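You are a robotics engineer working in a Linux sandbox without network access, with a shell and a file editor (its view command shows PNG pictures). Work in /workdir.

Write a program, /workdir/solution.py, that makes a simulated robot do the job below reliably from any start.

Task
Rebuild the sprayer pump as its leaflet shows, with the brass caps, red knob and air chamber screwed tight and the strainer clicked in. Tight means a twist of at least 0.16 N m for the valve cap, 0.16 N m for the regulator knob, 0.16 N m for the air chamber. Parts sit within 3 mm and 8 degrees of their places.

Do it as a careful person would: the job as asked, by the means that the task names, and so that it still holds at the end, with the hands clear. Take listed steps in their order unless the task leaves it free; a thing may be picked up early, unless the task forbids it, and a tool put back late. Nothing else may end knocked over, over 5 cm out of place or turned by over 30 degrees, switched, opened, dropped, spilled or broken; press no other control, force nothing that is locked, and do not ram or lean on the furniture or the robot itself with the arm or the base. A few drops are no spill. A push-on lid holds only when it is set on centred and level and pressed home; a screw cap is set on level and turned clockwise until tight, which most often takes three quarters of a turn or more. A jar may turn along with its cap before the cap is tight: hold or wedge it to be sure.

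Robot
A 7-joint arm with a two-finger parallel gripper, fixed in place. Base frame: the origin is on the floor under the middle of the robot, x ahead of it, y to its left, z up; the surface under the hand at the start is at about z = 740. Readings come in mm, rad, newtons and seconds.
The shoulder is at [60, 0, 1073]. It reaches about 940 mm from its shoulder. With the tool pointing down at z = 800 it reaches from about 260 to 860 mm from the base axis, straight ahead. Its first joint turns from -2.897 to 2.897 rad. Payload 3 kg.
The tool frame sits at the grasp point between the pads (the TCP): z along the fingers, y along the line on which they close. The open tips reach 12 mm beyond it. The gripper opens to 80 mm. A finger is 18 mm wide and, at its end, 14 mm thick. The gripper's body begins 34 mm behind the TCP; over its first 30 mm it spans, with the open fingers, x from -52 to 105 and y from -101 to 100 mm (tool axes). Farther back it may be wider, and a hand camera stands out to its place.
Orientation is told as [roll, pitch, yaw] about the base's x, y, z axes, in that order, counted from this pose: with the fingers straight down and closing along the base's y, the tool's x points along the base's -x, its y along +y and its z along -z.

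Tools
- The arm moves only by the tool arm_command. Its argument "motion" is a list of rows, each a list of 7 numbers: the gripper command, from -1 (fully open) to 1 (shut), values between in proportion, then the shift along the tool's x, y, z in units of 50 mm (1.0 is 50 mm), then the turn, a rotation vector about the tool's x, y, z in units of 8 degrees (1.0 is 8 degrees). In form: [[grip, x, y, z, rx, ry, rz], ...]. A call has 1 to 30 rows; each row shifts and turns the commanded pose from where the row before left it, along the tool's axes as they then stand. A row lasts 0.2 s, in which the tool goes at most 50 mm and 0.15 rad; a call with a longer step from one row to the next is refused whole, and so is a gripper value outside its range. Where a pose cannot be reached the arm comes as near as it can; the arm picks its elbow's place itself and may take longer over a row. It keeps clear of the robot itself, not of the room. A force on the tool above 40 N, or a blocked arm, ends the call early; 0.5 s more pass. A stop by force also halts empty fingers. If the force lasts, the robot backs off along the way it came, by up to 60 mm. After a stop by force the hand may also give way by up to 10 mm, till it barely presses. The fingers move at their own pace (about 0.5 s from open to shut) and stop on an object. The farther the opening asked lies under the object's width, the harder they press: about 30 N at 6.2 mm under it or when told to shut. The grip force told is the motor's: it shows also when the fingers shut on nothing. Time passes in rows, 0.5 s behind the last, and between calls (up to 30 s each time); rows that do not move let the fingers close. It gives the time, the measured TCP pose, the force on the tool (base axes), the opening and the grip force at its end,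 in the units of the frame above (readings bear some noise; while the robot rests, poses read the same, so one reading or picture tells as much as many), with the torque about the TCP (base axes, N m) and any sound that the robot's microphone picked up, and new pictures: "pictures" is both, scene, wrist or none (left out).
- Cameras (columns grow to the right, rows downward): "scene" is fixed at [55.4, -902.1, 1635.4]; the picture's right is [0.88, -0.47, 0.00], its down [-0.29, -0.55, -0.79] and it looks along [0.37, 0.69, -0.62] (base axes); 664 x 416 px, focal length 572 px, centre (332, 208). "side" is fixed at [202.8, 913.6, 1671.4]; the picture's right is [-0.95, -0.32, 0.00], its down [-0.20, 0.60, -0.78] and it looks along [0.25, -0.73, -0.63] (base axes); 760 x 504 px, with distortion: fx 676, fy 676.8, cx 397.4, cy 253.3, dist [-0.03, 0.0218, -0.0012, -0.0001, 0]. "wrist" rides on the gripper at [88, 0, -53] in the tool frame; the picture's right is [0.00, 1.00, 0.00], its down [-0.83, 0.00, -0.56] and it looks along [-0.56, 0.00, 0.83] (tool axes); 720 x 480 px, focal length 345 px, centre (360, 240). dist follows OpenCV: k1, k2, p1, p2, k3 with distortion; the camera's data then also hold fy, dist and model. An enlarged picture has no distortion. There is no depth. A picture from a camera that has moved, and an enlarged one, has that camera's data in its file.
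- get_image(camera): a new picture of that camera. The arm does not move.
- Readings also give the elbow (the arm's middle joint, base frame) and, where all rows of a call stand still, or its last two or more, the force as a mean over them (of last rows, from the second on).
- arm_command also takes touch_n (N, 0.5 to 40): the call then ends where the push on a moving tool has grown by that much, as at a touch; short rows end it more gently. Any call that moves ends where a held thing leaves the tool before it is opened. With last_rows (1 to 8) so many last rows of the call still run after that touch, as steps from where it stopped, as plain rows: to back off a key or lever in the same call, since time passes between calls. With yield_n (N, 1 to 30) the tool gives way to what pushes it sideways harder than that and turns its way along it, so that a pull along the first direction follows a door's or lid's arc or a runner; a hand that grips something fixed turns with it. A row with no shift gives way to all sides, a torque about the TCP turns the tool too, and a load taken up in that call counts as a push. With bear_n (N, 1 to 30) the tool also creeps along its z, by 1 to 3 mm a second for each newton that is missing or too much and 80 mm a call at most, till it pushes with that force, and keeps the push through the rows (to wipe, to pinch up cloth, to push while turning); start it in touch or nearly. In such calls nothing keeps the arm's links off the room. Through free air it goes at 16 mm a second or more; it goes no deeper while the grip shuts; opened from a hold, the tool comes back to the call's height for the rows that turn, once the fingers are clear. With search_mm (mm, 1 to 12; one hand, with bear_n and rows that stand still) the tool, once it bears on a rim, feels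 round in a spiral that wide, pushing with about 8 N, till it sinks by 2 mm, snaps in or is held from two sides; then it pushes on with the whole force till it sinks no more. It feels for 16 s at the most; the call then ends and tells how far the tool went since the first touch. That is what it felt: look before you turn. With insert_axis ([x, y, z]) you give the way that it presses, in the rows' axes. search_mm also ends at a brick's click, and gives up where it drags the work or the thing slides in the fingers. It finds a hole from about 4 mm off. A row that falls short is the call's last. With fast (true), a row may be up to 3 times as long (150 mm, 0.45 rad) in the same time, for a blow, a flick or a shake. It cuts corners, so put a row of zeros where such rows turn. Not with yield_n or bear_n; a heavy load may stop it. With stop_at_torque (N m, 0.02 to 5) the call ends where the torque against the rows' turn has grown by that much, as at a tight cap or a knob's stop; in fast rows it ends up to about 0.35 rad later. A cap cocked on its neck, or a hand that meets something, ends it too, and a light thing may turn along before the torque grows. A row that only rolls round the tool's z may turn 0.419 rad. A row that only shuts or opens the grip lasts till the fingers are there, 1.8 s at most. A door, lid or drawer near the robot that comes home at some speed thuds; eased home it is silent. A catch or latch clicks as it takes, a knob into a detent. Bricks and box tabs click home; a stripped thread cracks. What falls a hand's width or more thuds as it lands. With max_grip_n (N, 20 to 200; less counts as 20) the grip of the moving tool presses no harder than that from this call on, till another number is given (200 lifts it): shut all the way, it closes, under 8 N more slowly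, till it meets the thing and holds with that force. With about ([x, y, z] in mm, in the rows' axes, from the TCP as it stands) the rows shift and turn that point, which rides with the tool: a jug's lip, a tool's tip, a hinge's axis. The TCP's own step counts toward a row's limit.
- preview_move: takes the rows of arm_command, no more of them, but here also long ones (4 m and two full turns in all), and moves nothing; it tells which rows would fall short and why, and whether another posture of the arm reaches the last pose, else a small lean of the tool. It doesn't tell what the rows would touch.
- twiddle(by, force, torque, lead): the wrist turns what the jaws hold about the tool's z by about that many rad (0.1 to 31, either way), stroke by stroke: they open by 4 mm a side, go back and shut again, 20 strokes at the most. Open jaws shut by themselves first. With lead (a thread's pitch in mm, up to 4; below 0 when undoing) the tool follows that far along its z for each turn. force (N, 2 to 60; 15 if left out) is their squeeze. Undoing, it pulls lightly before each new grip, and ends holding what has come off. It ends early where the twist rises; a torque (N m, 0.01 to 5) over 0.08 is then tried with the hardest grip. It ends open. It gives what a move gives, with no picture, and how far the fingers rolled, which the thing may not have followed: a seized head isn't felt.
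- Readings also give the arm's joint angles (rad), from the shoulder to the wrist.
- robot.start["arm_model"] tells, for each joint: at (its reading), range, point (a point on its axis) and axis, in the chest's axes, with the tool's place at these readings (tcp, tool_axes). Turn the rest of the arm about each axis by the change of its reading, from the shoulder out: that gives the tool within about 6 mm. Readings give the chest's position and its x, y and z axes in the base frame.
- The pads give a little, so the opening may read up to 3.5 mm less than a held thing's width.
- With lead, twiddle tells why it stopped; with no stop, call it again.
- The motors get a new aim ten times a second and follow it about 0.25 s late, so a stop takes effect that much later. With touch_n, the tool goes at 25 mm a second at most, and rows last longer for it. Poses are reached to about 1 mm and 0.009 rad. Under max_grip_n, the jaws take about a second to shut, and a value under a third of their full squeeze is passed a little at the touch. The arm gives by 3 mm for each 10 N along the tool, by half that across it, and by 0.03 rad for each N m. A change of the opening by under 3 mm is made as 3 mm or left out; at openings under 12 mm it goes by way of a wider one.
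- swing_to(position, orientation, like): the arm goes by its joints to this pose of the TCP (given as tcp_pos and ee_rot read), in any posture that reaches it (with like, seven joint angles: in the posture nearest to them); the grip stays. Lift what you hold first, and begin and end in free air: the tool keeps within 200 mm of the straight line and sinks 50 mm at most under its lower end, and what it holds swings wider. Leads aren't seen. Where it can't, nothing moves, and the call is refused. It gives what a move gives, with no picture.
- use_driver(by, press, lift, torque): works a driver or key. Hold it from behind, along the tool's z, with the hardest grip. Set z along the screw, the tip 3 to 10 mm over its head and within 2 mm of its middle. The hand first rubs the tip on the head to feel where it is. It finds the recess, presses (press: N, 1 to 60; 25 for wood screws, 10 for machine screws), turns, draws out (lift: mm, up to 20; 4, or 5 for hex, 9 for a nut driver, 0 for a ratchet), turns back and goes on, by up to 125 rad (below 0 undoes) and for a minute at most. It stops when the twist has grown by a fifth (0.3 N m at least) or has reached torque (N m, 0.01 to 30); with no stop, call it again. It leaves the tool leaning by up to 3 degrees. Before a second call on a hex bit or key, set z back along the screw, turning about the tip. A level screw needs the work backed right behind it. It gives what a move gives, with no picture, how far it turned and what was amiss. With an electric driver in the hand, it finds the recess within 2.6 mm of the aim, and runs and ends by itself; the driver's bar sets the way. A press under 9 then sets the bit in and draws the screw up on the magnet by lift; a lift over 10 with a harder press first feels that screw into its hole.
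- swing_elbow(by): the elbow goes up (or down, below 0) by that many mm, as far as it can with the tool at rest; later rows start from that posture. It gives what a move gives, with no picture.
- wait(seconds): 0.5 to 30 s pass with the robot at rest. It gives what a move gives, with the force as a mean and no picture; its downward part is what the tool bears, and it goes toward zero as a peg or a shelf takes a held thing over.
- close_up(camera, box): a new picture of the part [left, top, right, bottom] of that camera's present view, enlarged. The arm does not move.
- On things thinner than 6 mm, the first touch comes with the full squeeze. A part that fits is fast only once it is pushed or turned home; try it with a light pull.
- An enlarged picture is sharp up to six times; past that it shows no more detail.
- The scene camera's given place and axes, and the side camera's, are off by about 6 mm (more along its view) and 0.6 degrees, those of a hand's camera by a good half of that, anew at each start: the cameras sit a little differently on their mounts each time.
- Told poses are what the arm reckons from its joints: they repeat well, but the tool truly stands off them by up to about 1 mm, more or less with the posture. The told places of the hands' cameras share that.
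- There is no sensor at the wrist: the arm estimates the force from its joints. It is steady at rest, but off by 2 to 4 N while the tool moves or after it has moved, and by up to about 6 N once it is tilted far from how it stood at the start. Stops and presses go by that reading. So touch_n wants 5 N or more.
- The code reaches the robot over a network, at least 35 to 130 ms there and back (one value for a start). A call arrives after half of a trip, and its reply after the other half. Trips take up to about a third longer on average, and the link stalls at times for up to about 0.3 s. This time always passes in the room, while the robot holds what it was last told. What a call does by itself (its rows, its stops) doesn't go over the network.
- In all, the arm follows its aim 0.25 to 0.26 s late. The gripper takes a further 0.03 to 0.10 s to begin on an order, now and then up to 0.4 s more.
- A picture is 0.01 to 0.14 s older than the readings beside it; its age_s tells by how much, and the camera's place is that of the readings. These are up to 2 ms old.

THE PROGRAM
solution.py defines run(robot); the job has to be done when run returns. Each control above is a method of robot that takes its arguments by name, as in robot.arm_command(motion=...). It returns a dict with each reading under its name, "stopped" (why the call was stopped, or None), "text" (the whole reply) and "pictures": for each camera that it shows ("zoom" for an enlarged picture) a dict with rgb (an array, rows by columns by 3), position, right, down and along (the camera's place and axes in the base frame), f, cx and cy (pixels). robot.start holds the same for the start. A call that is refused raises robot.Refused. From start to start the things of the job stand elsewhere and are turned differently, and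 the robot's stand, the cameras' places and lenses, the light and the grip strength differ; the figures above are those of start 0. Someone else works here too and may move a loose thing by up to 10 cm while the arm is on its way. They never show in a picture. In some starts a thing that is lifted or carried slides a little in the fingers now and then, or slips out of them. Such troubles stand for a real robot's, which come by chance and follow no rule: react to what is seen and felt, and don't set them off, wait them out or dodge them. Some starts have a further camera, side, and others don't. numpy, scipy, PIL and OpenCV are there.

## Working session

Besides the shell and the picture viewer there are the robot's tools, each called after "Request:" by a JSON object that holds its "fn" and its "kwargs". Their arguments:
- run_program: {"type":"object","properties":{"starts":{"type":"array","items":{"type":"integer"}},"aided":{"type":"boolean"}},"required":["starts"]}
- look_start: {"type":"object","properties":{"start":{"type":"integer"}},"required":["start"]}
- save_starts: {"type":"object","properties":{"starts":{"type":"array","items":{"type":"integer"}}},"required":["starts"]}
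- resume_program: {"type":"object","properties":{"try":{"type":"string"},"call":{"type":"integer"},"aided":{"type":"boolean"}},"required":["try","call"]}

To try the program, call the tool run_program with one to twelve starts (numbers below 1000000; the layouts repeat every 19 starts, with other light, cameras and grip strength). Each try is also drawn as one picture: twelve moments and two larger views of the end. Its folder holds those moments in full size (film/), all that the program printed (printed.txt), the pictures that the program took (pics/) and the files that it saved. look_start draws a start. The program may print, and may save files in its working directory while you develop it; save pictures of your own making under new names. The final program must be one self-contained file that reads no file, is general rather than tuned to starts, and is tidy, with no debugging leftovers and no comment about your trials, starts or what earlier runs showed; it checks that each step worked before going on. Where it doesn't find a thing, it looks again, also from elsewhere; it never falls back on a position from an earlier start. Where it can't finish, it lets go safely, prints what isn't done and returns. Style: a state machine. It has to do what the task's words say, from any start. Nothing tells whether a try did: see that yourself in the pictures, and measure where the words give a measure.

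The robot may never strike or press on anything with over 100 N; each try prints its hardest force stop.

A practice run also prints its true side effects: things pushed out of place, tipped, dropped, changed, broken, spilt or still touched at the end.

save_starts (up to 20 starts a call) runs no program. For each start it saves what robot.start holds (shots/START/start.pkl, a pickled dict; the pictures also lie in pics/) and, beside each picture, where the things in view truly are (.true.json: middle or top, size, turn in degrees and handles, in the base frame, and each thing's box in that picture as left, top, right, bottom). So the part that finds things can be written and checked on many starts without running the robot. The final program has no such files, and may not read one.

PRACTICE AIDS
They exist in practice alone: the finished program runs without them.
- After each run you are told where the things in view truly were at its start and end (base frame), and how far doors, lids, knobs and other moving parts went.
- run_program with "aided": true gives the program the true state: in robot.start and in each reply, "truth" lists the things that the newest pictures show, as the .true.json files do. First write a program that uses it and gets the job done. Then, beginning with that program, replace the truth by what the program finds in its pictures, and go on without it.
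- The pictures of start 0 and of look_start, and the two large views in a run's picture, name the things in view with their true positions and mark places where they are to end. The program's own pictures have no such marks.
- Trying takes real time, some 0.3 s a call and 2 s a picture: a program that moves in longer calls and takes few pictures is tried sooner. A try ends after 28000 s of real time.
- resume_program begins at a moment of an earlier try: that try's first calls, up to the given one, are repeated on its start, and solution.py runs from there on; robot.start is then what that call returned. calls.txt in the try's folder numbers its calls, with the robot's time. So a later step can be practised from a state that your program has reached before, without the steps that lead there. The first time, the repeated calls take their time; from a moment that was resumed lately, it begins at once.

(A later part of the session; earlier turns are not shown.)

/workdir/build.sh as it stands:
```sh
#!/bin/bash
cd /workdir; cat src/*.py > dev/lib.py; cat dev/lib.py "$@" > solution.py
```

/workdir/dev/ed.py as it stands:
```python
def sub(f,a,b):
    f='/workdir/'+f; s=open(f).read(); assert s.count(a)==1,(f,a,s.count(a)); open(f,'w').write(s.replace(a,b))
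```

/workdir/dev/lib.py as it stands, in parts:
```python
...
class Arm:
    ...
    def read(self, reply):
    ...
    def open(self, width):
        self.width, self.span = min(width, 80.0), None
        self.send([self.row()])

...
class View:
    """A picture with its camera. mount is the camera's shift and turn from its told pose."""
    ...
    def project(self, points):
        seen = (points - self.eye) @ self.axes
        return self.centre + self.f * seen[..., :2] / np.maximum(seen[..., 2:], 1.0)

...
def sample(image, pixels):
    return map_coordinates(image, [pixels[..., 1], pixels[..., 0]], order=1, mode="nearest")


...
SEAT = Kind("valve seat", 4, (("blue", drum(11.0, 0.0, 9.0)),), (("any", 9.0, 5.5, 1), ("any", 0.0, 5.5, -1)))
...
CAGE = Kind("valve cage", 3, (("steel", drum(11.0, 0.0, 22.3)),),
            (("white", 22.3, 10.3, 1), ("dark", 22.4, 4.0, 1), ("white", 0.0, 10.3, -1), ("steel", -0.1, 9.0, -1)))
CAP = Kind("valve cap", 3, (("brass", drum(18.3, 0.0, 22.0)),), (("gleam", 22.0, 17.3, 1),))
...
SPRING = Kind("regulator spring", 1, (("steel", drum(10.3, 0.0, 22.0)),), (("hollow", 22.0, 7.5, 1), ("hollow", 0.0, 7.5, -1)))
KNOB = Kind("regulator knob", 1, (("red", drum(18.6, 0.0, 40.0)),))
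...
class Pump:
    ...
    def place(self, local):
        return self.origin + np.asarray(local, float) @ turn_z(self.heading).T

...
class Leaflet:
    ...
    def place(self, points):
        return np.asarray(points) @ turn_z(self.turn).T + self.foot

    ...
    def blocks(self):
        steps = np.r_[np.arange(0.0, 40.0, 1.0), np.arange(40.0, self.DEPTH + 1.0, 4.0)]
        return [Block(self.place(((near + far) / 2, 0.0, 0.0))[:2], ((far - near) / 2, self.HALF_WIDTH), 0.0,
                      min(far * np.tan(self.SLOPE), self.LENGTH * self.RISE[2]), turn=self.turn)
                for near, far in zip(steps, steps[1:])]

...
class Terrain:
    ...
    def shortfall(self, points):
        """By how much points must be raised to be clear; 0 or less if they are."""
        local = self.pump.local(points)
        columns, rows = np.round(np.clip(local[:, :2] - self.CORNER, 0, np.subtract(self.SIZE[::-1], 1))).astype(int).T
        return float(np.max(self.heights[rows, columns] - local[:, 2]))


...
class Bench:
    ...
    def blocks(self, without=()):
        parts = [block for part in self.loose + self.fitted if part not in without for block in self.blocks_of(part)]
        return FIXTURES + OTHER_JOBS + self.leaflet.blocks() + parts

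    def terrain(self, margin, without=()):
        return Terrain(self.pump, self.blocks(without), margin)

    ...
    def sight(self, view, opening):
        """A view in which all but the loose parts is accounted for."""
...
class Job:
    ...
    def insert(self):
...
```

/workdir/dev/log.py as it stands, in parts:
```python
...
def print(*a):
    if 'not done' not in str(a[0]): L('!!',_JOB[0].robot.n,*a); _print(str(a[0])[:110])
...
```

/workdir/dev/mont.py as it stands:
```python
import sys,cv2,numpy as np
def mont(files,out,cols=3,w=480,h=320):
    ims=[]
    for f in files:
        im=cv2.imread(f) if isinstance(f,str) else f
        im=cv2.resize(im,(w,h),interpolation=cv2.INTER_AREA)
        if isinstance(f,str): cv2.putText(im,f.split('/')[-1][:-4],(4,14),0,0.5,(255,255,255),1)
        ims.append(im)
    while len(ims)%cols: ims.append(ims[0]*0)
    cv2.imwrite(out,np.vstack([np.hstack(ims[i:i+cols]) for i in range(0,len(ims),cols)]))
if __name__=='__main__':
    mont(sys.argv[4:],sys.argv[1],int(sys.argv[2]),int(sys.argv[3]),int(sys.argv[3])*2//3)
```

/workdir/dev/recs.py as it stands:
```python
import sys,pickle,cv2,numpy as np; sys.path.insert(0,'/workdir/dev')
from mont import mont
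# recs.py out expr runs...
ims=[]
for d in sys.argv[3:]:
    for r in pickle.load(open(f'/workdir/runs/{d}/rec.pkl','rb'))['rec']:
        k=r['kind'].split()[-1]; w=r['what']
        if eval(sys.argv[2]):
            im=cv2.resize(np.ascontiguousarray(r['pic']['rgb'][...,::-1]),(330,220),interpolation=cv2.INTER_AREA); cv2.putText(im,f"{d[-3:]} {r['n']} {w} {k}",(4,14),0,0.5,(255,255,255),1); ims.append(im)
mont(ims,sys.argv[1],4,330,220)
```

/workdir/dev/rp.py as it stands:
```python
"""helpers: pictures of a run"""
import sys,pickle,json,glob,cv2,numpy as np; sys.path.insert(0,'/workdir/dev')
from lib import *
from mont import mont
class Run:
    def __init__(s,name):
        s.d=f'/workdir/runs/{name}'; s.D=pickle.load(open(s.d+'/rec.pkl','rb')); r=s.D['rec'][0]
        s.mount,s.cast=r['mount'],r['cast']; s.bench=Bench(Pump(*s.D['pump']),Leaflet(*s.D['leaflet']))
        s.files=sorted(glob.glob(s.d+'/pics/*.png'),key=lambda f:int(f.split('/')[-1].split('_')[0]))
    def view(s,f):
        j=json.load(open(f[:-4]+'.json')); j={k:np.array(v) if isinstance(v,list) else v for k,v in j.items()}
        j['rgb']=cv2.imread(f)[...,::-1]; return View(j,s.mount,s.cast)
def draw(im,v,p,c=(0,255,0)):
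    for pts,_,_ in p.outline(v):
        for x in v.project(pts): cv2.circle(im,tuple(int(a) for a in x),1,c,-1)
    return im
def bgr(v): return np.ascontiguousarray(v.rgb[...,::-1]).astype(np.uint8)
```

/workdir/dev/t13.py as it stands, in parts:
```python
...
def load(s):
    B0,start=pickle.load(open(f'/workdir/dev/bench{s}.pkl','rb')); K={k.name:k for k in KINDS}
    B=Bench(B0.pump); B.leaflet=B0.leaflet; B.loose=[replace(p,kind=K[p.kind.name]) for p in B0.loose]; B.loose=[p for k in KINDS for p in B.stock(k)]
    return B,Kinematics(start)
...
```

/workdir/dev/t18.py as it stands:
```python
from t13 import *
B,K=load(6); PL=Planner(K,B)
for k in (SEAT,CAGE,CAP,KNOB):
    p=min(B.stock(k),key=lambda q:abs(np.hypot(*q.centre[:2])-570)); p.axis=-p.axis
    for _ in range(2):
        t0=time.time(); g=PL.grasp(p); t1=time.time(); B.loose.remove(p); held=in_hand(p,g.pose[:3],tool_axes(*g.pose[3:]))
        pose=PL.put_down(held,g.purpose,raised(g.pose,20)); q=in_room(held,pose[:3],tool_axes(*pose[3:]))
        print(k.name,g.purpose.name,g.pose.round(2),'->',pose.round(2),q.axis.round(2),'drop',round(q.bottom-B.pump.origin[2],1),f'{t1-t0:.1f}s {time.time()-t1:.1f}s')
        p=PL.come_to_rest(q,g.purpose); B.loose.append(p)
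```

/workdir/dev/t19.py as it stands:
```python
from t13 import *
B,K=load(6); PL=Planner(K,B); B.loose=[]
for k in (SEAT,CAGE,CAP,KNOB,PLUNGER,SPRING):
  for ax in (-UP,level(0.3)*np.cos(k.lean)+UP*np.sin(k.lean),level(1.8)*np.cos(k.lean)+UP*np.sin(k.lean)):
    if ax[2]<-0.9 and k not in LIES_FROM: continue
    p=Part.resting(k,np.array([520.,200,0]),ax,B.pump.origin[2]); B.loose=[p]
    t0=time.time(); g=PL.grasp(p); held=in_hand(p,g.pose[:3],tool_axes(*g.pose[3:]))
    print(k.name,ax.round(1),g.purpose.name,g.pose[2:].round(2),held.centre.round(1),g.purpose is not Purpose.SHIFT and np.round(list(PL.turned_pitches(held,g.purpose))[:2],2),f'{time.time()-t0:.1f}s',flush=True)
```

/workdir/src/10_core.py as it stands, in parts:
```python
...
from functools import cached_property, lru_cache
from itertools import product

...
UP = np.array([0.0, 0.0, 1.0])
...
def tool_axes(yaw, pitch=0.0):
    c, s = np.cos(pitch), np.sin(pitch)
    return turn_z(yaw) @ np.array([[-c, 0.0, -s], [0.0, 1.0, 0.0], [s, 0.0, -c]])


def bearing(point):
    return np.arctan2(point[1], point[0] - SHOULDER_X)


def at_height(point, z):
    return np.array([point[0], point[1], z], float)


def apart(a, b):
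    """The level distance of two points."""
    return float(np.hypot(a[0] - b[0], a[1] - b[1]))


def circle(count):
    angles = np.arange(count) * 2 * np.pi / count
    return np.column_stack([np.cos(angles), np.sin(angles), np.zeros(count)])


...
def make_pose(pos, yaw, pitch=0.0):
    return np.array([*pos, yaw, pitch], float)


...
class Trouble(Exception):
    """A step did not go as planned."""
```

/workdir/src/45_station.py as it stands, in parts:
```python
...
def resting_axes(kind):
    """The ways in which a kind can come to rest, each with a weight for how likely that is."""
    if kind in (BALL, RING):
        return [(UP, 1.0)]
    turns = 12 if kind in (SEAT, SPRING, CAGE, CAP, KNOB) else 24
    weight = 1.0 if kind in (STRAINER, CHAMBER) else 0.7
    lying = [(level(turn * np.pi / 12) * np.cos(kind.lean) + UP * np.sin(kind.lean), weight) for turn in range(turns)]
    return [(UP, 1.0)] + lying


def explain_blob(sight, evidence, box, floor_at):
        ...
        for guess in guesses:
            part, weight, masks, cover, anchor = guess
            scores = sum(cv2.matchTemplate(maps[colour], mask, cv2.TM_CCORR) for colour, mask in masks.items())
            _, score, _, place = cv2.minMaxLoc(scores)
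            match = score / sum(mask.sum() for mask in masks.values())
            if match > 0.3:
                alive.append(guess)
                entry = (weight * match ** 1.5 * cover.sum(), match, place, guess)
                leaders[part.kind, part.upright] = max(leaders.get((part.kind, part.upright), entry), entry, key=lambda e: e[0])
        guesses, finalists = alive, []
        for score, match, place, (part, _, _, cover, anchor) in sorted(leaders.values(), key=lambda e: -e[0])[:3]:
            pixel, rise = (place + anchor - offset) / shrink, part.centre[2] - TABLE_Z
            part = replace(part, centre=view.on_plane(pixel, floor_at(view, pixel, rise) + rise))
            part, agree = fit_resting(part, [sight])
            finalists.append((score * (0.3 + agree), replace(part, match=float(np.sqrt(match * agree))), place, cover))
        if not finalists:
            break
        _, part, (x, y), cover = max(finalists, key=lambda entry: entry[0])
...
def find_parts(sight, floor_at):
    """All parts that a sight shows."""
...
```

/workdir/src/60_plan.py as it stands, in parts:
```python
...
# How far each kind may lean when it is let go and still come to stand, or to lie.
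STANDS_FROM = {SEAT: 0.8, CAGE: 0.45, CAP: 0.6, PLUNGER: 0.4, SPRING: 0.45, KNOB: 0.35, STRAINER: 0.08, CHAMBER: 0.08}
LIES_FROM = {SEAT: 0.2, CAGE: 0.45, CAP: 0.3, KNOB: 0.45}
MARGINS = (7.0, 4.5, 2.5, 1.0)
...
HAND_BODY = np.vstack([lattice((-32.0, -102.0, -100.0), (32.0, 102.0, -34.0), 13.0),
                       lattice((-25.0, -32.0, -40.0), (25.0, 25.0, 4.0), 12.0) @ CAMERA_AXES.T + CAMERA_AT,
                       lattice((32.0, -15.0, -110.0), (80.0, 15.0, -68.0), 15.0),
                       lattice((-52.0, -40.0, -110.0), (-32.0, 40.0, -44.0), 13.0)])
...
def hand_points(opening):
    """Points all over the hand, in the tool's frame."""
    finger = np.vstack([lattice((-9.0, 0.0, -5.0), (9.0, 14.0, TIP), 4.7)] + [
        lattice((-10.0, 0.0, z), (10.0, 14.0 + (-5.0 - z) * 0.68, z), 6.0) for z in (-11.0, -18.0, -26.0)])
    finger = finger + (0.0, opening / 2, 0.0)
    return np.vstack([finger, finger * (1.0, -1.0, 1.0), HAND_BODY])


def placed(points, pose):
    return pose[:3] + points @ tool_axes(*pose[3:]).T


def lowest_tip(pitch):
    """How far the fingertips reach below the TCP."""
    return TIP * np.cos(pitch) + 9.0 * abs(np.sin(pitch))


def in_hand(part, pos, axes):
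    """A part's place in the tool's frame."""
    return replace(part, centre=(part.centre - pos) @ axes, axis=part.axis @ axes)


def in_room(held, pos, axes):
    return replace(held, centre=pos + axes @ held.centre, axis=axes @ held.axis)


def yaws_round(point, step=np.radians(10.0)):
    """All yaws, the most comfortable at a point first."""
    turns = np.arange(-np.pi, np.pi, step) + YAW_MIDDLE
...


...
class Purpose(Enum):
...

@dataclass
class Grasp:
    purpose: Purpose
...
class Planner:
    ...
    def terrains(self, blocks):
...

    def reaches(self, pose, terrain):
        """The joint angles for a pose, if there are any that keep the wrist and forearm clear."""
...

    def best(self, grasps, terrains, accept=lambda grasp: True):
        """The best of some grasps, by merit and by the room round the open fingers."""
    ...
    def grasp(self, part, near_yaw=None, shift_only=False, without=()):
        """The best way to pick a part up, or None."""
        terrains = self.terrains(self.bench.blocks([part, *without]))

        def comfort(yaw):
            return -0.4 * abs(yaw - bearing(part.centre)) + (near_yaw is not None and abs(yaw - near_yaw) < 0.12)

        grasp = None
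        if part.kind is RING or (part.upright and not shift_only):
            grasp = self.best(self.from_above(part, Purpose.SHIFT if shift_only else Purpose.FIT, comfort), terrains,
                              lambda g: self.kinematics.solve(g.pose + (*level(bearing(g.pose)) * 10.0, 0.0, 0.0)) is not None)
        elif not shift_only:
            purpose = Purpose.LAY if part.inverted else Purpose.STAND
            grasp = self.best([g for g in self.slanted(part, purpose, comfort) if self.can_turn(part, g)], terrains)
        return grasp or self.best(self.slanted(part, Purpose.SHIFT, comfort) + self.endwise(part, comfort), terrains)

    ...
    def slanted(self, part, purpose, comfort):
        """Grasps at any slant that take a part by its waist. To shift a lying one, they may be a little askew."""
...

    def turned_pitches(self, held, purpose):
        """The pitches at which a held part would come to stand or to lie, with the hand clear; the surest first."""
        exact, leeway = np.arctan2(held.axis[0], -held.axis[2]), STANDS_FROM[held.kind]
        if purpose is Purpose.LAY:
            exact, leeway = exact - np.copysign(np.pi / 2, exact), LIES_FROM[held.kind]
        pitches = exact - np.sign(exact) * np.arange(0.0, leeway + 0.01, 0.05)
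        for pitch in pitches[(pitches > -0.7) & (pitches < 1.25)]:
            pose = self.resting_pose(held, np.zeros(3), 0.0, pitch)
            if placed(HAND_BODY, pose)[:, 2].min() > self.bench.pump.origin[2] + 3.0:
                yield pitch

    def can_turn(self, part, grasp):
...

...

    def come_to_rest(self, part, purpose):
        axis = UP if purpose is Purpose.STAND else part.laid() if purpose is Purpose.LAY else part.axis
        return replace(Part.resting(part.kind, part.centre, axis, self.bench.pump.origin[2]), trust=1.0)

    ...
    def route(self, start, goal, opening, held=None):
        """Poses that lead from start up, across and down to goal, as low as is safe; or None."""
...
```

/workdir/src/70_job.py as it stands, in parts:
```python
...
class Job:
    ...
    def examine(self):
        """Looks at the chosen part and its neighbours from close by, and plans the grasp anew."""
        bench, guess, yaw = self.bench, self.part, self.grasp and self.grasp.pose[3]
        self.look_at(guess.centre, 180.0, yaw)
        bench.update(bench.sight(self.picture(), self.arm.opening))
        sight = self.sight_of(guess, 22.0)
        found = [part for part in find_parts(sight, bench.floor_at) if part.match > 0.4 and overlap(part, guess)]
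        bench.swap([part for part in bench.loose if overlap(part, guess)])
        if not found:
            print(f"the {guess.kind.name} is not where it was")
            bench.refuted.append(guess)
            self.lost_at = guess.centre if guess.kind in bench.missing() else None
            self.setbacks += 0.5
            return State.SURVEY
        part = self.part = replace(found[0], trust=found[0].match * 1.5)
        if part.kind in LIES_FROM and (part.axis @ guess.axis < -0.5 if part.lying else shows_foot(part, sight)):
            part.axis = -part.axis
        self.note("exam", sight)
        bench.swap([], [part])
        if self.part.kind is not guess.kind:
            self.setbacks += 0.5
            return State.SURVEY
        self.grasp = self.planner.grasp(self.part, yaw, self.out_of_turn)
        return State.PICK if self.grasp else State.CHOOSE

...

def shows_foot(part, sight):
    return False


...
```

```bash
cd /workdir && python3 - <<'E'
import sys,re; sys.path.insert(0,'dev')
from ed import sub
s=open('src/60_plan.py').read()
a=s.index('    def turned_pitches'); b=s.index('    def come_to_rest')
s=s[:a]+'''    def turning(self, part, comfort):
        """Grasps from which a lying part can be stood up, or one that is upside down be laid on its side."""
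        grasps = []
        for grasp in self.slanted(part, Purpose.LAY if part.inverted else Purpose.STAND, comfort):
            held = in_hand(part, grasp.pose[:3], tool_axes(*grasp.pose[3:]))
            for _, lean in islice(turned_pitches(held, grasp.purpose), 1):
                grasps.append(replace(grasp, merit=grasp.merit - 5.0 * lean))
        return grasps

    def put_down(self, held, purpose, now):
        """The pose in which to let a held part go, at a clear spot within easy reach."""
        pump = self.bench.pump
        room, clear = self.bench.terrain(32.0), self.bench.terrain(5.0)
        spots = [pump.place((x, y, 0.0)) for x in np.arange(-310.0, 0.0, 25.0) for y in np.arange(-380.0, 381.0, 25.0)]
        spots = [spot for spot in spots if 430.0 < np.hypot(*spot[:2]) < 690.0
                 and room.shortfall(spot + UP * 33.0 + np.vstack([circle(12) * held.kind.radius, np.zeros(3)])) <= 0]
        spots.sort(key=lambda spot: apart(spot, now) + 0.7 * apart(spot, pump.origin))
        pitches = [now[4]] if purpose is Purpose.SHIFT else [pitch for pitch, _ in turned_pitches(held, purpose)]
        points, dead_ends = hand_points(round(2.0 * held.kind.radius + 14.0)), 0
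        for pitch, spot in product(pitches, spots[:60]):
            height = max(resting_height(held, pitch), hand_depth(round(pitch, 2)) + 2.0 if purpose is Purpose.LAY else 0.0)
            for yaw in sorted(yaws_round(spot, np.radians(20.0)), key=lambda y: abs(y - bearing(spot) - now[3] + bearing(now))):
                pose = make_pose(at_height(spot - tool_axes(yaw, pitch) @ held.centre, spot[2] + height), yaw, pitch)
                if clear.shortfall(placed(points, pose)) > 0 or self.reaches(pose, clear) is None:
                    continue
                part = self.come_to_rest(in_room(held, pose[:3], tool_axes(yaw, pitch)), purpose)
                if dead_ends < 40 and not self.leads_on(part):
                    dead_ends += 1
                elif self.route(now, pose, 2.0 * held.kind.radius, held):
                    return pose
        raise Trouble("there is no room to put the part down")

    def leads_on(self, part):
        """Whether a part that is put down can be taken for its next handling."""
        if part.upright:
            return True
        return self.best(self.turning(part, lambda yaw: 0.0), self.terrains(self.bench.blocks())) is not None

'''+s[b:]
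open('src/60_plan.py','w').write(s)
sub('src/60_plan.py','''            purpose = Purpose.LAY if part.inverted else Purpose.STAND
            grasp = self.best([g for g in self.slanted(part, purpose, comfort) if self.can_turn(part, g)], terrains)''',
'''            grasp = self.best(self.turning(part, comfort), terrains)''')
sub('src/60_plan.py','''@dataclass
class Grasp:''','''@lru_cache(maxsize=None)
def hand_depth(pitch):
    """How far the hand's body reaches below the TCP."""
    return -np.min(HAND_BODY @ tool_axes(0.0, pitch)[2])


def resting_height(held, pitch):
    """The height of the TCP over the table at which a held part, or else the fingertips, all but touch it."""
    return max(0.3 - in_room(held, np.zeros(3), tool_axes(0.0, pitch)).bottom, 1.5 + lowest_tip(pitch))


def turned_pitches(held, purpose):
    """The pitches from which a held part would come to stand, or to lie, each with its lean; the surest first."""
    exact, leeway, drop = np.arctan2(held.axis[0], -held.axis[2]), STANDS_FROM[held.kind], 0.0
    if purpose is Purpose.LAY:
        exact, leeway, drop = exact - np.copysign(np.pi / 2, exact), LIES_FROM[held.kind], 6.0
    for lean in np.arange(0.0, leeway + 0.01, 0.04):
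        pitch = exact - np.sign(exact) * lean
        if -0.7 < pitch < 1.25 and hand_depth(round(pitch, 2)) + 3.0 < resting_height(held, pitch) + drop:
            yield pitch, lean


@dataclass
class Grasp:''')
sub('src/60_plan.py','PLUNGER: 0.4, SPRING: 0.45','PLUNGER: 0.6, SPRING: 0.45')
sub('src/10_core.py','from itertools import product','from itertools import islice, product')
sub('dev/t19.py','np.round(list(PL.turned_pitches(held,g.purpose))[:2],2)','np.round(list(turned_pitches(held,g.purpose))[0],2)')
E
./build.sh dev/log.py dev/flip.py; cd dev; timeout 200 python3 t19.py; timeout 200 python3 t18.py
```

```text
valve seat [-0. -0. -1.] LAY [ 7.5665e+02  4.9000e-01 -4.0000e-01] [ 4.3 -0.  11.3] [0.97 0.2 ] 0.4s
valve seat [1.  0.3 0. ] STAND [7.5661e+02 3.0000e-01 9.0000e-01] [-3.8  0.   4. ] [-0.35  0.32] 0.1s
valve seat [-0.2  1.   0. ] STAND [ 7.5665e+02 -1.3400e+00 -4.0000e-01] [ 1.8 -0.   5.3] [0.89 0.28] 0.1s
valve cage [-0. -0. -1.] LAY [ 7.5665e+02  4.9000e-01 -4.0000e-01] [ 1.7 -0.   5.1] [0.97 0.2 ] 1.6s
valve cage [1.  0.3 0. ] STAND [7.5661e+02 3.0000e-01 9.0000e-01] [-0.4  0.   8.4] [-0.43  0.24] 0.1s
valve cage [-0.2  1.   0. ] STAND [756.61   1.8    0.9 ] [-0.4 -0.   8.4] [-0.43  0.24] 0.1s
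valve cap [-0. -0. -1.] LAY [ 7.5665e+02  4.9000e-01 -4.0000e-01] [ 1.8 -0.   5.3] [1.05 0.12] 1.1s
valve cap [1.  0.3 0. ] STAND [7.6218e+02 3.0000e-01 1.0000e+00] [ 0. -0.  7.] [-0.41  0.16] 0.1s
valve cap [-0.2  1.   0. ] STAND [762.18   1.8    1.  ] [0. 0. 7.] [-0.41  0.16] 0.1s
regulator knob [-0. -0. -1.] LAY [7.7469e+02 4.9000e-01 1.1000e+00] [-12.6   0.    7.4] [-0.47  0.  ] 4.1s
regulator knob [1.  0.3 0. ] STAND [7.613e+02 3.000e-01 1.000e+00] [ 5.1  0.  12.7] [-0.53  0.04] 0.1s
regulator knob [-0.2  1.   0. ] STAND [ 7.5962e+02 -1.3400e+00 -4.0000e-01] [-9.5  0.   5. ] [1.13 0.04] 0.1s
regulator plunger [ 0.9  0.3 -0.2] STAND [7.5661e+02 3.0000e-01 9.0000e-01] [-9.1 -0.   0.1] [-0.36  0.56] 0.1s
regulator plunger [-0.2  0.9 -0.2] STAND [756.61   1.8    0.9 ] [-9.1 -0.   0.1] [-0.36  0.56] 0.1s
regulator spring [1.  0.3 0. ] STAND [7.5661e+02 3.0000e-01 9.0000e-01] [-0.8  0.   8.9] [-0.43  0.24] 0.1s
regulator spring [-0.2  1.   0. ] STAND [756.61   1.8    0.9 ] [-0.8 -0.   8.9] [-0.43  0.24] 0.1s
valve seat LAY [ 4.9663e+02  2.0717e+02  7.5665e+02  5.2000e-01 -4.0000e-01] -> [5.1737e+02 2.1218e+02 7.6012e+02 1.7000e-01 9.7000e-01] [-0.97 -0.17 -0.2 ] drop 5.7 0.4s 0.2s
valve seat STAND [ 5.0542e+02  2.1009e+02  7.5665e+02  1.7000e-01 -4.0000e-01] -> [5.1096e+02 2.1106e+02 7.5614e+02 1.7000e-01 8.9000e-01] [-0.27 -0.05  0.96] drop 7.0 0.1s 0.1s
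valve cage LAY [ 5.2366e+02 -2.8330e+01  7.5665e+02 -6.8000e-01 -4.0000e-01] -> [527.8   39.92 760.12   1.9    0.97] [ 0.32 -0.93 -0.2 ] drop 5.7 1.3s 0.5s
valve cage STAND [ 5.3258e+02  2.6000e+01  7.6025e+02  1.9000e+00 -1.0000e-01] -> [553.14  38.8  767.32   1.9    1.03] [ 0.14 -0.4   0.9 ] drop 0.3 0.1s 0.3s
valve cap LAY [ 5.4774e+02 -3.8879e+02  7.5665e+02 -5.9000e-01 -4.0000e-01] -> [ 555.1  -386.25  765.31    0.81    1.05] [-0.69 -0.72 -0.12] drop 4.8 1.0s 0.2s
valve cap STAND [ 5.4494e+02 -3.9686e+02  7.6481e+02  8.1000e-01 -4.0000e-01] -> [ 554.68 -386.69  764.17    0.81    1.01] [-0.11 -0.12  0.99] drop 0.3 0.1s 0.1s
regulator knob LAY [ 7.4356e+02  3.3658e+02  7.7512e+02  1.2400e+00 -5.0000e-01] -> [5.4161e+02 1.4475e+02 7.6402e+02 7.1000e-01 1.0300e+00] [-0.76 -0.65 -0.04] drop 3.5 2.6s 0.2s
regulator knob STAND [ 5.2215e+02  1.2801e+02  7.5962e+02  7.1000e-01 -4.0000e-01] -> [530.32 110.39 771.8    1.01   1.13] [-0.02 -0.03  1.  ] drop 0.3 0.1s 0.1s
```

```bash
cd /workdir && sed -i 's/grasp.merit - 5.0 \* lean/grasp.merit - 3.0 * lean/' src/60_plan.py && ./build.sh dev/log.py dev/flip.py
```

```text
(no output)
```

Request:
{"fn": "run_program", "kwargs": {"starts": [6], "aided": true}}

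```text
start 6: the program ran to its end; ended at 399 s after 263 calls; force stops 0; side effects: none; picture: runs/027_start6/film.png
truly, at the start (base frame, mm): valve seat middle [466.0, -16.0, 744.0], turned 67.0 degrees; valve ball middle [607.0, 329.0, 748.0], turned -178.0 degrees; valve seat middle [773.0, 280.0, 744.0], turned -51.0 degrees; valve ball middle [527.0, 303.0, 748.0], turned -34.0 degrees; valve seat middle [708.0, 152.0, 744.0], turned -54.0 degrees; valve ball middle [820.0, 38.0, 748.0], turned 91.0 degrees; valve seat middle [497.0, 208.0, 744.0], turned 74.0 degrees; valve ball middle [800.0, -12.0, 748.0], turned 14.0 degrees; valve cage middle [526.0, -27.0, 751.0], turned -85.0 degrees; valve cage middle [787.0, 194.0, 751.0], turned 72.0 degrees; valve cage middle [630.0, 383.0, 751.0], turned 147.0 degrees; regulator plunger middle [746.0, -88.0, 754.0], turned 171.0 degrees; regulator spring middle [772.0, 89.0, 751.0], turned 73.0 degrees; sealing ring middle [680.0, -185.0, 757.0], turned -90.0 degrees; valve cap middle [740.0, -249.0, 751.0], turned -161.0 degrees; valve cap middle [691.0, -342.0, 751.0], turned 166.0 degrees
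truly, at the end (base frame, mm): 
the valve seat is not where it was
```

```bash
cd /workdir && cut -c1-150 runs/027_start6/log.txt | head -70; python3 dev/recs.py dev/m.png "w in ('foot','exam')" 027_start6
```

```text
54s #31 seat exam axis[-0.0,-0.0,-1.0] m0.94 truth([-1.0,0.4,-0.9],0)
59s #34 seat pre LAY at[498.0,208.0,745.0] m0.94 y0.1 p-0.4 fit[-0.1,-1.3] 1.00 sh1.00 co0.96 truth[-1.0,0.4,-0.9]
70s #42 seat down o20.6 fit[0.4,0.3] 1.00 sh0.94 co1.00 truth([1.3,0.8,0.8],78)
80s #50 seat exam axis[-1.0,-0.2,-0.0] m0.88 truth([-0.9,0.7,-0.4],90)
84s #53 seat pre STAND at[507.0,211.0,751.0] m0.88 y-0.3 p-0.4 fit[0.1,-0.6] 1.00 sh1.00 co1.00 truth[-0.9,0.7,-0.4]
96s #61 seat down o20.8 fit[-0.0,-0.2] 1.00 sh0.88 co1.00 truth([-0.2,1.1,0.6],161)
foot [('valve seat',[0.0,0.0,1.0],0.94)] None
foot [('valve seat',[0.0,0.0,1.0],0.94)] None
foot [('valve seat',[0.0,0.0,1.0],0.94)] None
117s #76 cage exam axis[-0.0,-0.0,-1.0] m0.95 truthNone
122s #79 cage pre LAY at[526.0,-28.0,752.0] m0.95 y-0.4 p-0.4 fit[-0.0,-0.2] 1.00 sh1.00 co1.00 truthNone
143s #92 cage down o21.3 fit[-0.5,-0.2] 0.95 sh0.98 co0.88 truthNone
151s #99 cage exam axis[0.3,-0.9,-0.0] m0.94 truthNone
155s #102 cage pre STAND at[521.0,33.0,751.0] m0.94 y1.9 p-0.1 fit[-0.0,-0.0] 0.84 sh1.00 co0.90 truthNone
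170s #114 cage down o20.6 fit[0.3,0.1] 1.00 sh0.92 co1.00 truthNone
foot [('valve cage',[0.0,0.0,1.0],0.7)] None
foot [('regulator spring',[0.0,0.0,1.0],0.63)] None
foot [('regulator spring',[0.0,0.0,1.0],0.59)] None
195s #130 cap exam axis[-0.0,-0.0,-1.0] m0.91 truthNone
201s #133 cap pre LAY at[549.0,-388.0,751.0] m0.91 y0.1 p-0.4 fit[-1.0,0.1] 0.97 sh1.00 co1.00 truthNone
215s #141 cap down o36.6 fit[0.1,-0.0] 1.00 sh0.94 co1.00 truthNone
223s #148 cap exam axis[-0.7,-0.7,-0.0] m0.84 truthNone
227s #151 cap pre STAND at[555.0,-390.0,759.0] m0.84 y1.5 p-0.4 fit[-0.4,-1.1] 0.97 sh1.00 co0.94 truthNone
242s #163 cap down o35.5 fit[0.4,0.3] 0.97 sh0.96 co1.00 truthNone
foot [('valve cap',[0.0,0.0,1.0],0.93)] None
foot [('valve cap',[0.0,0.0,1.0],0.92)] None
foot [('valve cap',[0.0,0.0,1.0],0.91)] None
270s #180 knob exam axis[-0.0,-0.0,-1.0] m0.96 truthNone
284s #184 knob pre LAY at[744.0,336.0,760.0] m0.96 y0.1 p-0.4 fit[0.2,0.1] 0.93 sh1.00 co1.00 truthNone
297s #193 knob down o37.1 fit[0.3,-0.5] 1.00 sh0.94 co1.00 truthNone
307s #201 knob exam axis[-0.8,-0.6,-0.0] m0.93 truthNone
312s #204 knob pre STAND at[526.0,133.0,759.0] m0.93 y0.4 p-0.4 fit[-0.3,-1.3] 0.98 sh1.00 co1.00 truthNone
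328s #216 knob down o36.7 fit[0.5,-0.4] 0.90 sh0.88 co0.94 truthNone
foot [('regulator knob',[0.0,0.0,1.0],0.97)] None
foot [('regulator knob',[0.0,0.0,1.0],0.96)] None
foot [('regulator knob',[0.0,0.0,1.0],0.86)] None
348s #231 seat exam axis[-0.0,-0.0,-1.0] m0.94 truthNone
353s #234 seat pre LAY at[511.0,213.0,745.0] m0.94 y-0.1 p-0.4 fit[0.1,-0.9] 1.00 sh1.00 co1.00 truthNone
370s #246 seat down o20.8 fit[-0.2,-0.1] 1.00 sh0.96 co1.00 truthNone
!! 253 the valve seat is not where it was
foot [('valve cage',[0.0,0.0,1.0],0.96)] None
foot [('valve cage',[0.0,0.0,1.0],0.93)] None
foot [('valve cage',[0.0,0.0,1.0],0.93)] None
END 20
```

View /workdir/dev/m.png

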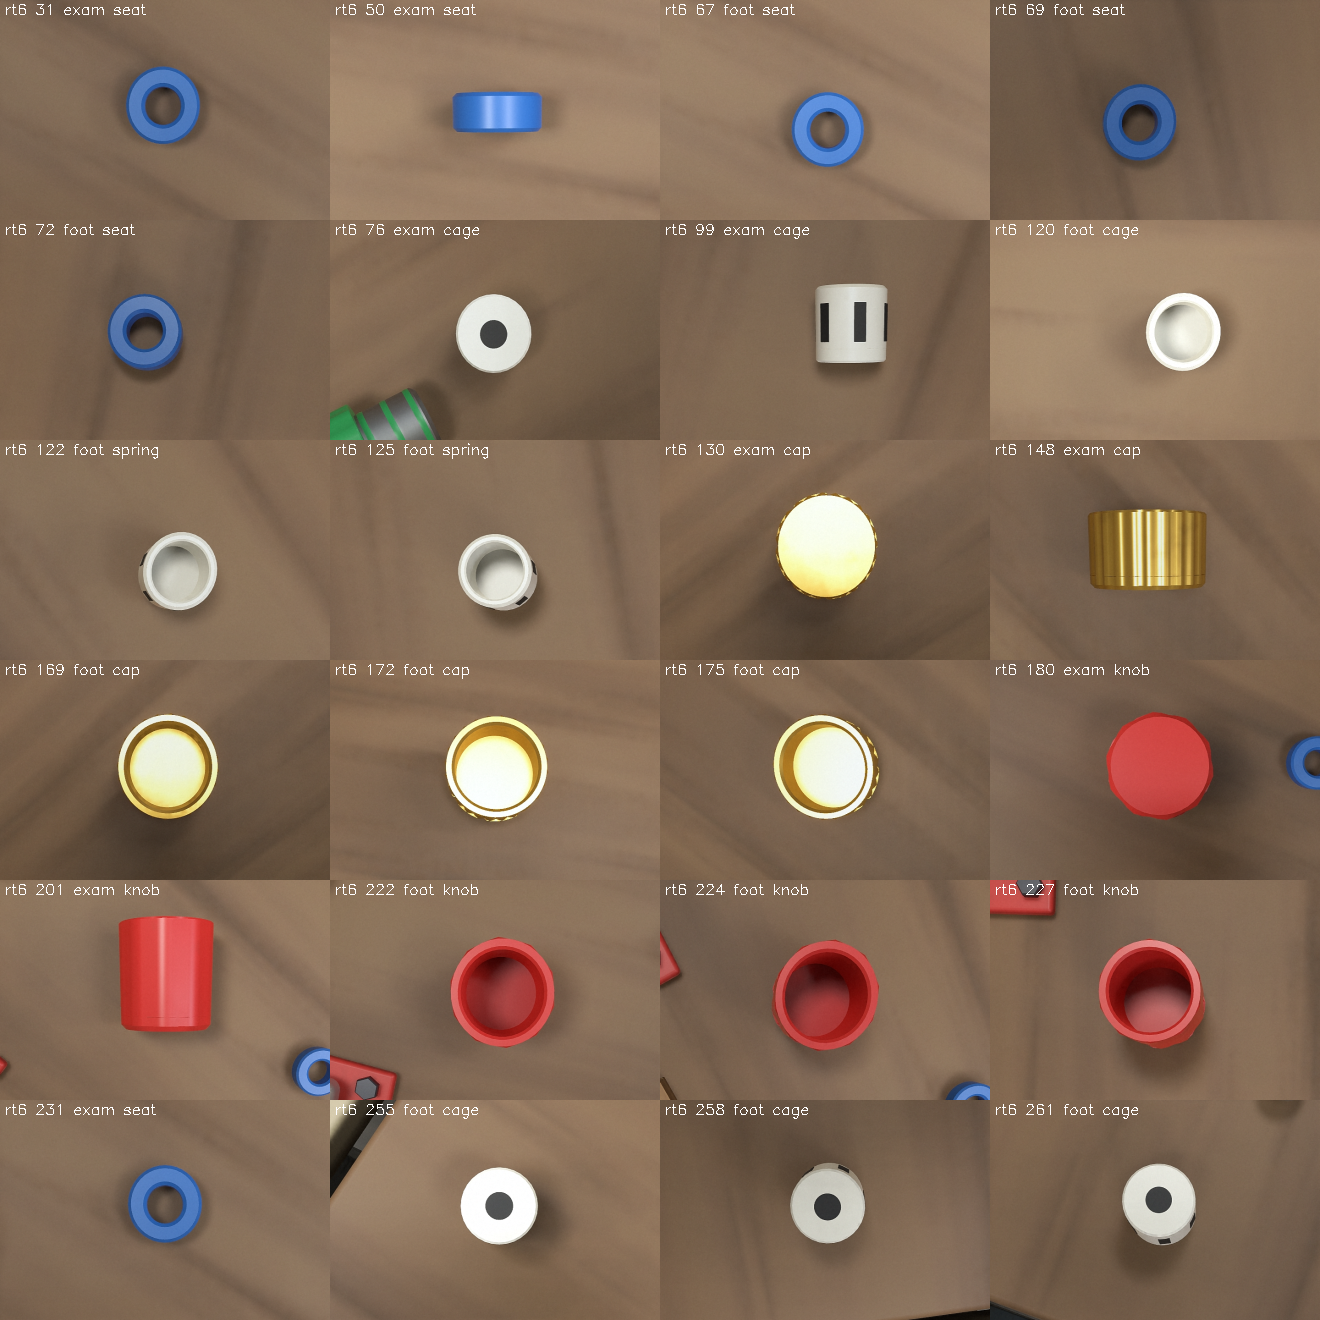

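```bash
cd /workdir && python3 - <<'E'
import sys,re; sys.path.insert(0,'dev')
from ed import sub
sub('src/60_plan.py','LIES_FROM = {SEAT: 0.2, CAGE','LIES_FROM = {CAGE')
sub('src/45_station.py','''    return [(UP, 1.0)] + lying
''','''    return [(UP, 1.0)] + lying + [(-UP, 0.8)] * (kind is CAGE)
''')
sub('src/45_station.py','''                leaders[part.kind, part.upright] = max(leaders.get((part.kind, part.upright), entry), entry, key=lambda e: e[0])
''','''                group = part.kind, round(part.axis[2])
                leaders[group] = max(leaders.get(group, entry), entry, key=lambda e: e[0])
''')
sub('src/70_job.py','''        if part.kind in LIES_FROM and (part.axis @ guess.axis < -0.5 if part.lying else shows_foot(part, sight)):
            part.axis = -part.axis
''','''        if part.lying and part.kind in LIES_FROM and part.axis @ guess.axis < -0.5:
            part.axis = -part.axis      # from above, the ends of such a part look alike
        elif part.upright and part.kind in (CAP, KNOB) and hollow_share(part, sight.view) > 0.5:
            part.axis = -UP
''')
sub('src/70_job.py','''def shows_foot(part, sight):
    return False
''','''def hollow_share(part, view):
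    """How much of the edge of its threaded hole a standing cap or knob shows on top: none, unless it is upside down."""
    light = np.log(cv2.GaussianBlur(view.rgb, (0, 0), 1.0).sum(axis=2) + 24.0)
    rings = [sample(light, view.project(part.rings([(part.kind.height, radius)], 36))) for radius in np.arange(12.0, 17.1, 0.25)]
    return float(np.mean(np.max(np.subtract(rings[4:], rings[:-4]), axis=0) > 0.07))
''')
E
./build.sh dev/log.py; cat > dev/t20.py <<'E'
from rp import *
R=Run('027_start6')
for r in R.D['rec']:
    if r['what'] in ('foot','exam') and 'seat' not in r['kind']:
        v=View(r['pic'],r['mount'],r['cast']); S=R.bench.sight(v,60.0); F=[p for p in find_parts(S,R.bench.floor_at) if apart(p.centre,r['centre'])<10]; p=F[0]
        print(r['n'],r['what'],p.kind.name,p.axis.round(1),round(p.match,2),p.kind in (CAP,KNOB) and p.upright and round(hollow_share(p,v),2))
out={}
for name in ('026_start3','026_start5','026_start6','026_start4','020_start15','017_start9','017_start12','017_start8','017_start7','017_start10'):
    R=Run(name)
    pre=[r for r in R.D['rec'] if r['what']=='pre' and r['kind'].split()[-1] in ('cap','knob','cage','spring')]
    for f in R.files:
        if 'zoom' not in f: continue
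        j=json.load(open(f[:-4]+'.json'))
        for r in pre:
            c=r['centre']
            if apart(j['position'],c)<100 and 170<j['position'][2]-c[2]<290:
                v=R.view(f)
                if np.linalg.norm(v.project(c)-(360,240))<60:
                    F=[p for p in find_parts(R.bench.sight(v,60.0),R.bench.floor_at) if apart(p.centre,c)<10]
                    if F: p=F[0]; out.setdefault((r['kind'],p.kind.name,round(p.axis[2])),[]).append(round(hollow_share(p,v) if p.kind in (CAP,KNOB) else p.match,2))
                    break
for k,v in out.items(): print(k,len(v),sorted(v)[:3],sorted(v)[-6:])
E
cd dev; timeout 500 python3 t20.py
```

```text
76 exam valve cage [0. 0. 1.] 0.95 False
99 exam valve cage [-0.3  0.9  0. ] 0.94 False
120 foot valve cage [ 0.  0. -1.] 0.97 False
122 foot valve cage [ 0.  0. -1.] 0.86 False
125 foot valve cage [ 0.  0. -1.] 0.94 False
130 exam valve cap [0. 0. 1.] 0.91 0.0
148 exam valve cap [0.7 0.7 0. ] 0.84 False
169 foot valve cap [0. 0. 1.] 0.93 1.0
172 foot valve cap [0. 0. 1.] 0.92 1.0
175 foot valve cap [0. 0. 1.] 0.91 1.0
180 exam regulator knob [0. 0. 1.] 0.96 0.0
201 exam regulator knob [0.8 0.6 0. ] 0.93 False
222 foot regulator knob [0. 0. 1.] 0.97 1.0
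224 foot regulator knob [0. 0. 1.] 0.96 1.0
227 foot regulator knob [0. 0. 1.] 0.86 1.0
255 foot valve cage [0. 0. 1.] 0.96 False
258 foot valve cage [0. 0. 1.] 0.93 False
261 foot valve cage [0. 0. 1.] 0.93 False
('valve cage', 'valve cage', 1) 26 [0.93, 0.93, 0.93] [0.95, 0.95, 0.96, 0.96, 0.96, 0.97]
('valve cap', 'valve cap', 1) 35 [0.0, 0.0, 0.0] [1.0, 1.0, 1.0, 1.0, 1.0, 1.0]
('regulator spring', 'regulator spring', 1) 7 [0.48, 0.58, 0.59] [0.58, 0.59, 0.73, 0.73, 0.74, 0.75]
('regulator knob', 'regulator knob', 1) 8 [0.0, 0.0, 0.0] [0.0, 0.0, 0.0, 0.0, 0.0, 0.0]
('valve cage', 'regulator spring', 1) 1 [0.59] [0.59]
```

```bash
cd /workdir && cat > dev/t20.py <<'E'
from rp import *
ims=[]; cases=[]
for name in ('026_start3','026_start5','026_start6','026_start4','020_start15','017_start9','017_start12','017_start8','017_start7','017_start10'):
    R=Run(name)
    pre=[r for r in R.D['rec'] if r['what']=='pre']; hs=[]
    for f in R.files:
        if 'zoom' not in f: continue
        j=json.load(open(f[:-4]+'.json'))
        for r in pre:
            c=r['centre']
            if apart(j['position'],c)<100 and 170<j['position'][2]-c[2]<290:
                v=R.view(f)
                if np.linalg.norm(v.project(c)-(360,240))<60:
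                    cases.append((name,f,r['kind'],c))
                    if r['kind'].split()[-1] not in ('cap','cage','spring'): break
                    S=R.bench.sight(v,60.0); F=[p for p in find_parts(S,R.bench.floor_at) if apart(p.centre,c)<10]
                    if F and F[0].kind is CAP: hs.append(round(hollow_share(F[0],v),2))
                    if F and F[0].kind is SPRING:
                        im=draw(bgr(v),v,F[0]); cv2.putText(im,f"{name[-2:]} {F[0].match:.2f}",(220,130),0,0.8,(255,255,255),2); e=cv2.cvtColor((S.like['steel']*127+128).astype(np.uint8),8)
                        ims+= [im[100:380,220:500],e[100:380,220:500]]
                    break
    print(name,hs)
pickle.dump(cases,open('cases.pkl','wb'))
mont(ims,'/workdir/dev/m.png',6,220,220)
E
cd dev; timeout 500 python3 t20.py
```

```text
026_start3 [0.0, 0.0, 0.0, 0.0]
026_start5 [0.0, 0.0, 0.0]
026_start6 [0.0, 0.0, 0.0]
026_start4 [0.0, 0.0, 0.0, 0.0]
020_start15 [0.0, 0.0, 0.0]
017_start9 [0.0, 0.0, 0.0, 0.0]
017_start12 [0.0, 0.0, 0.0, 0.0]
017_start8 [0.0, 0.0, 1.0, 0.0, 1.0, 1.0, 1.0, 1.0, 1.0, 1.0]
017_start7 []
017_start10 []
```

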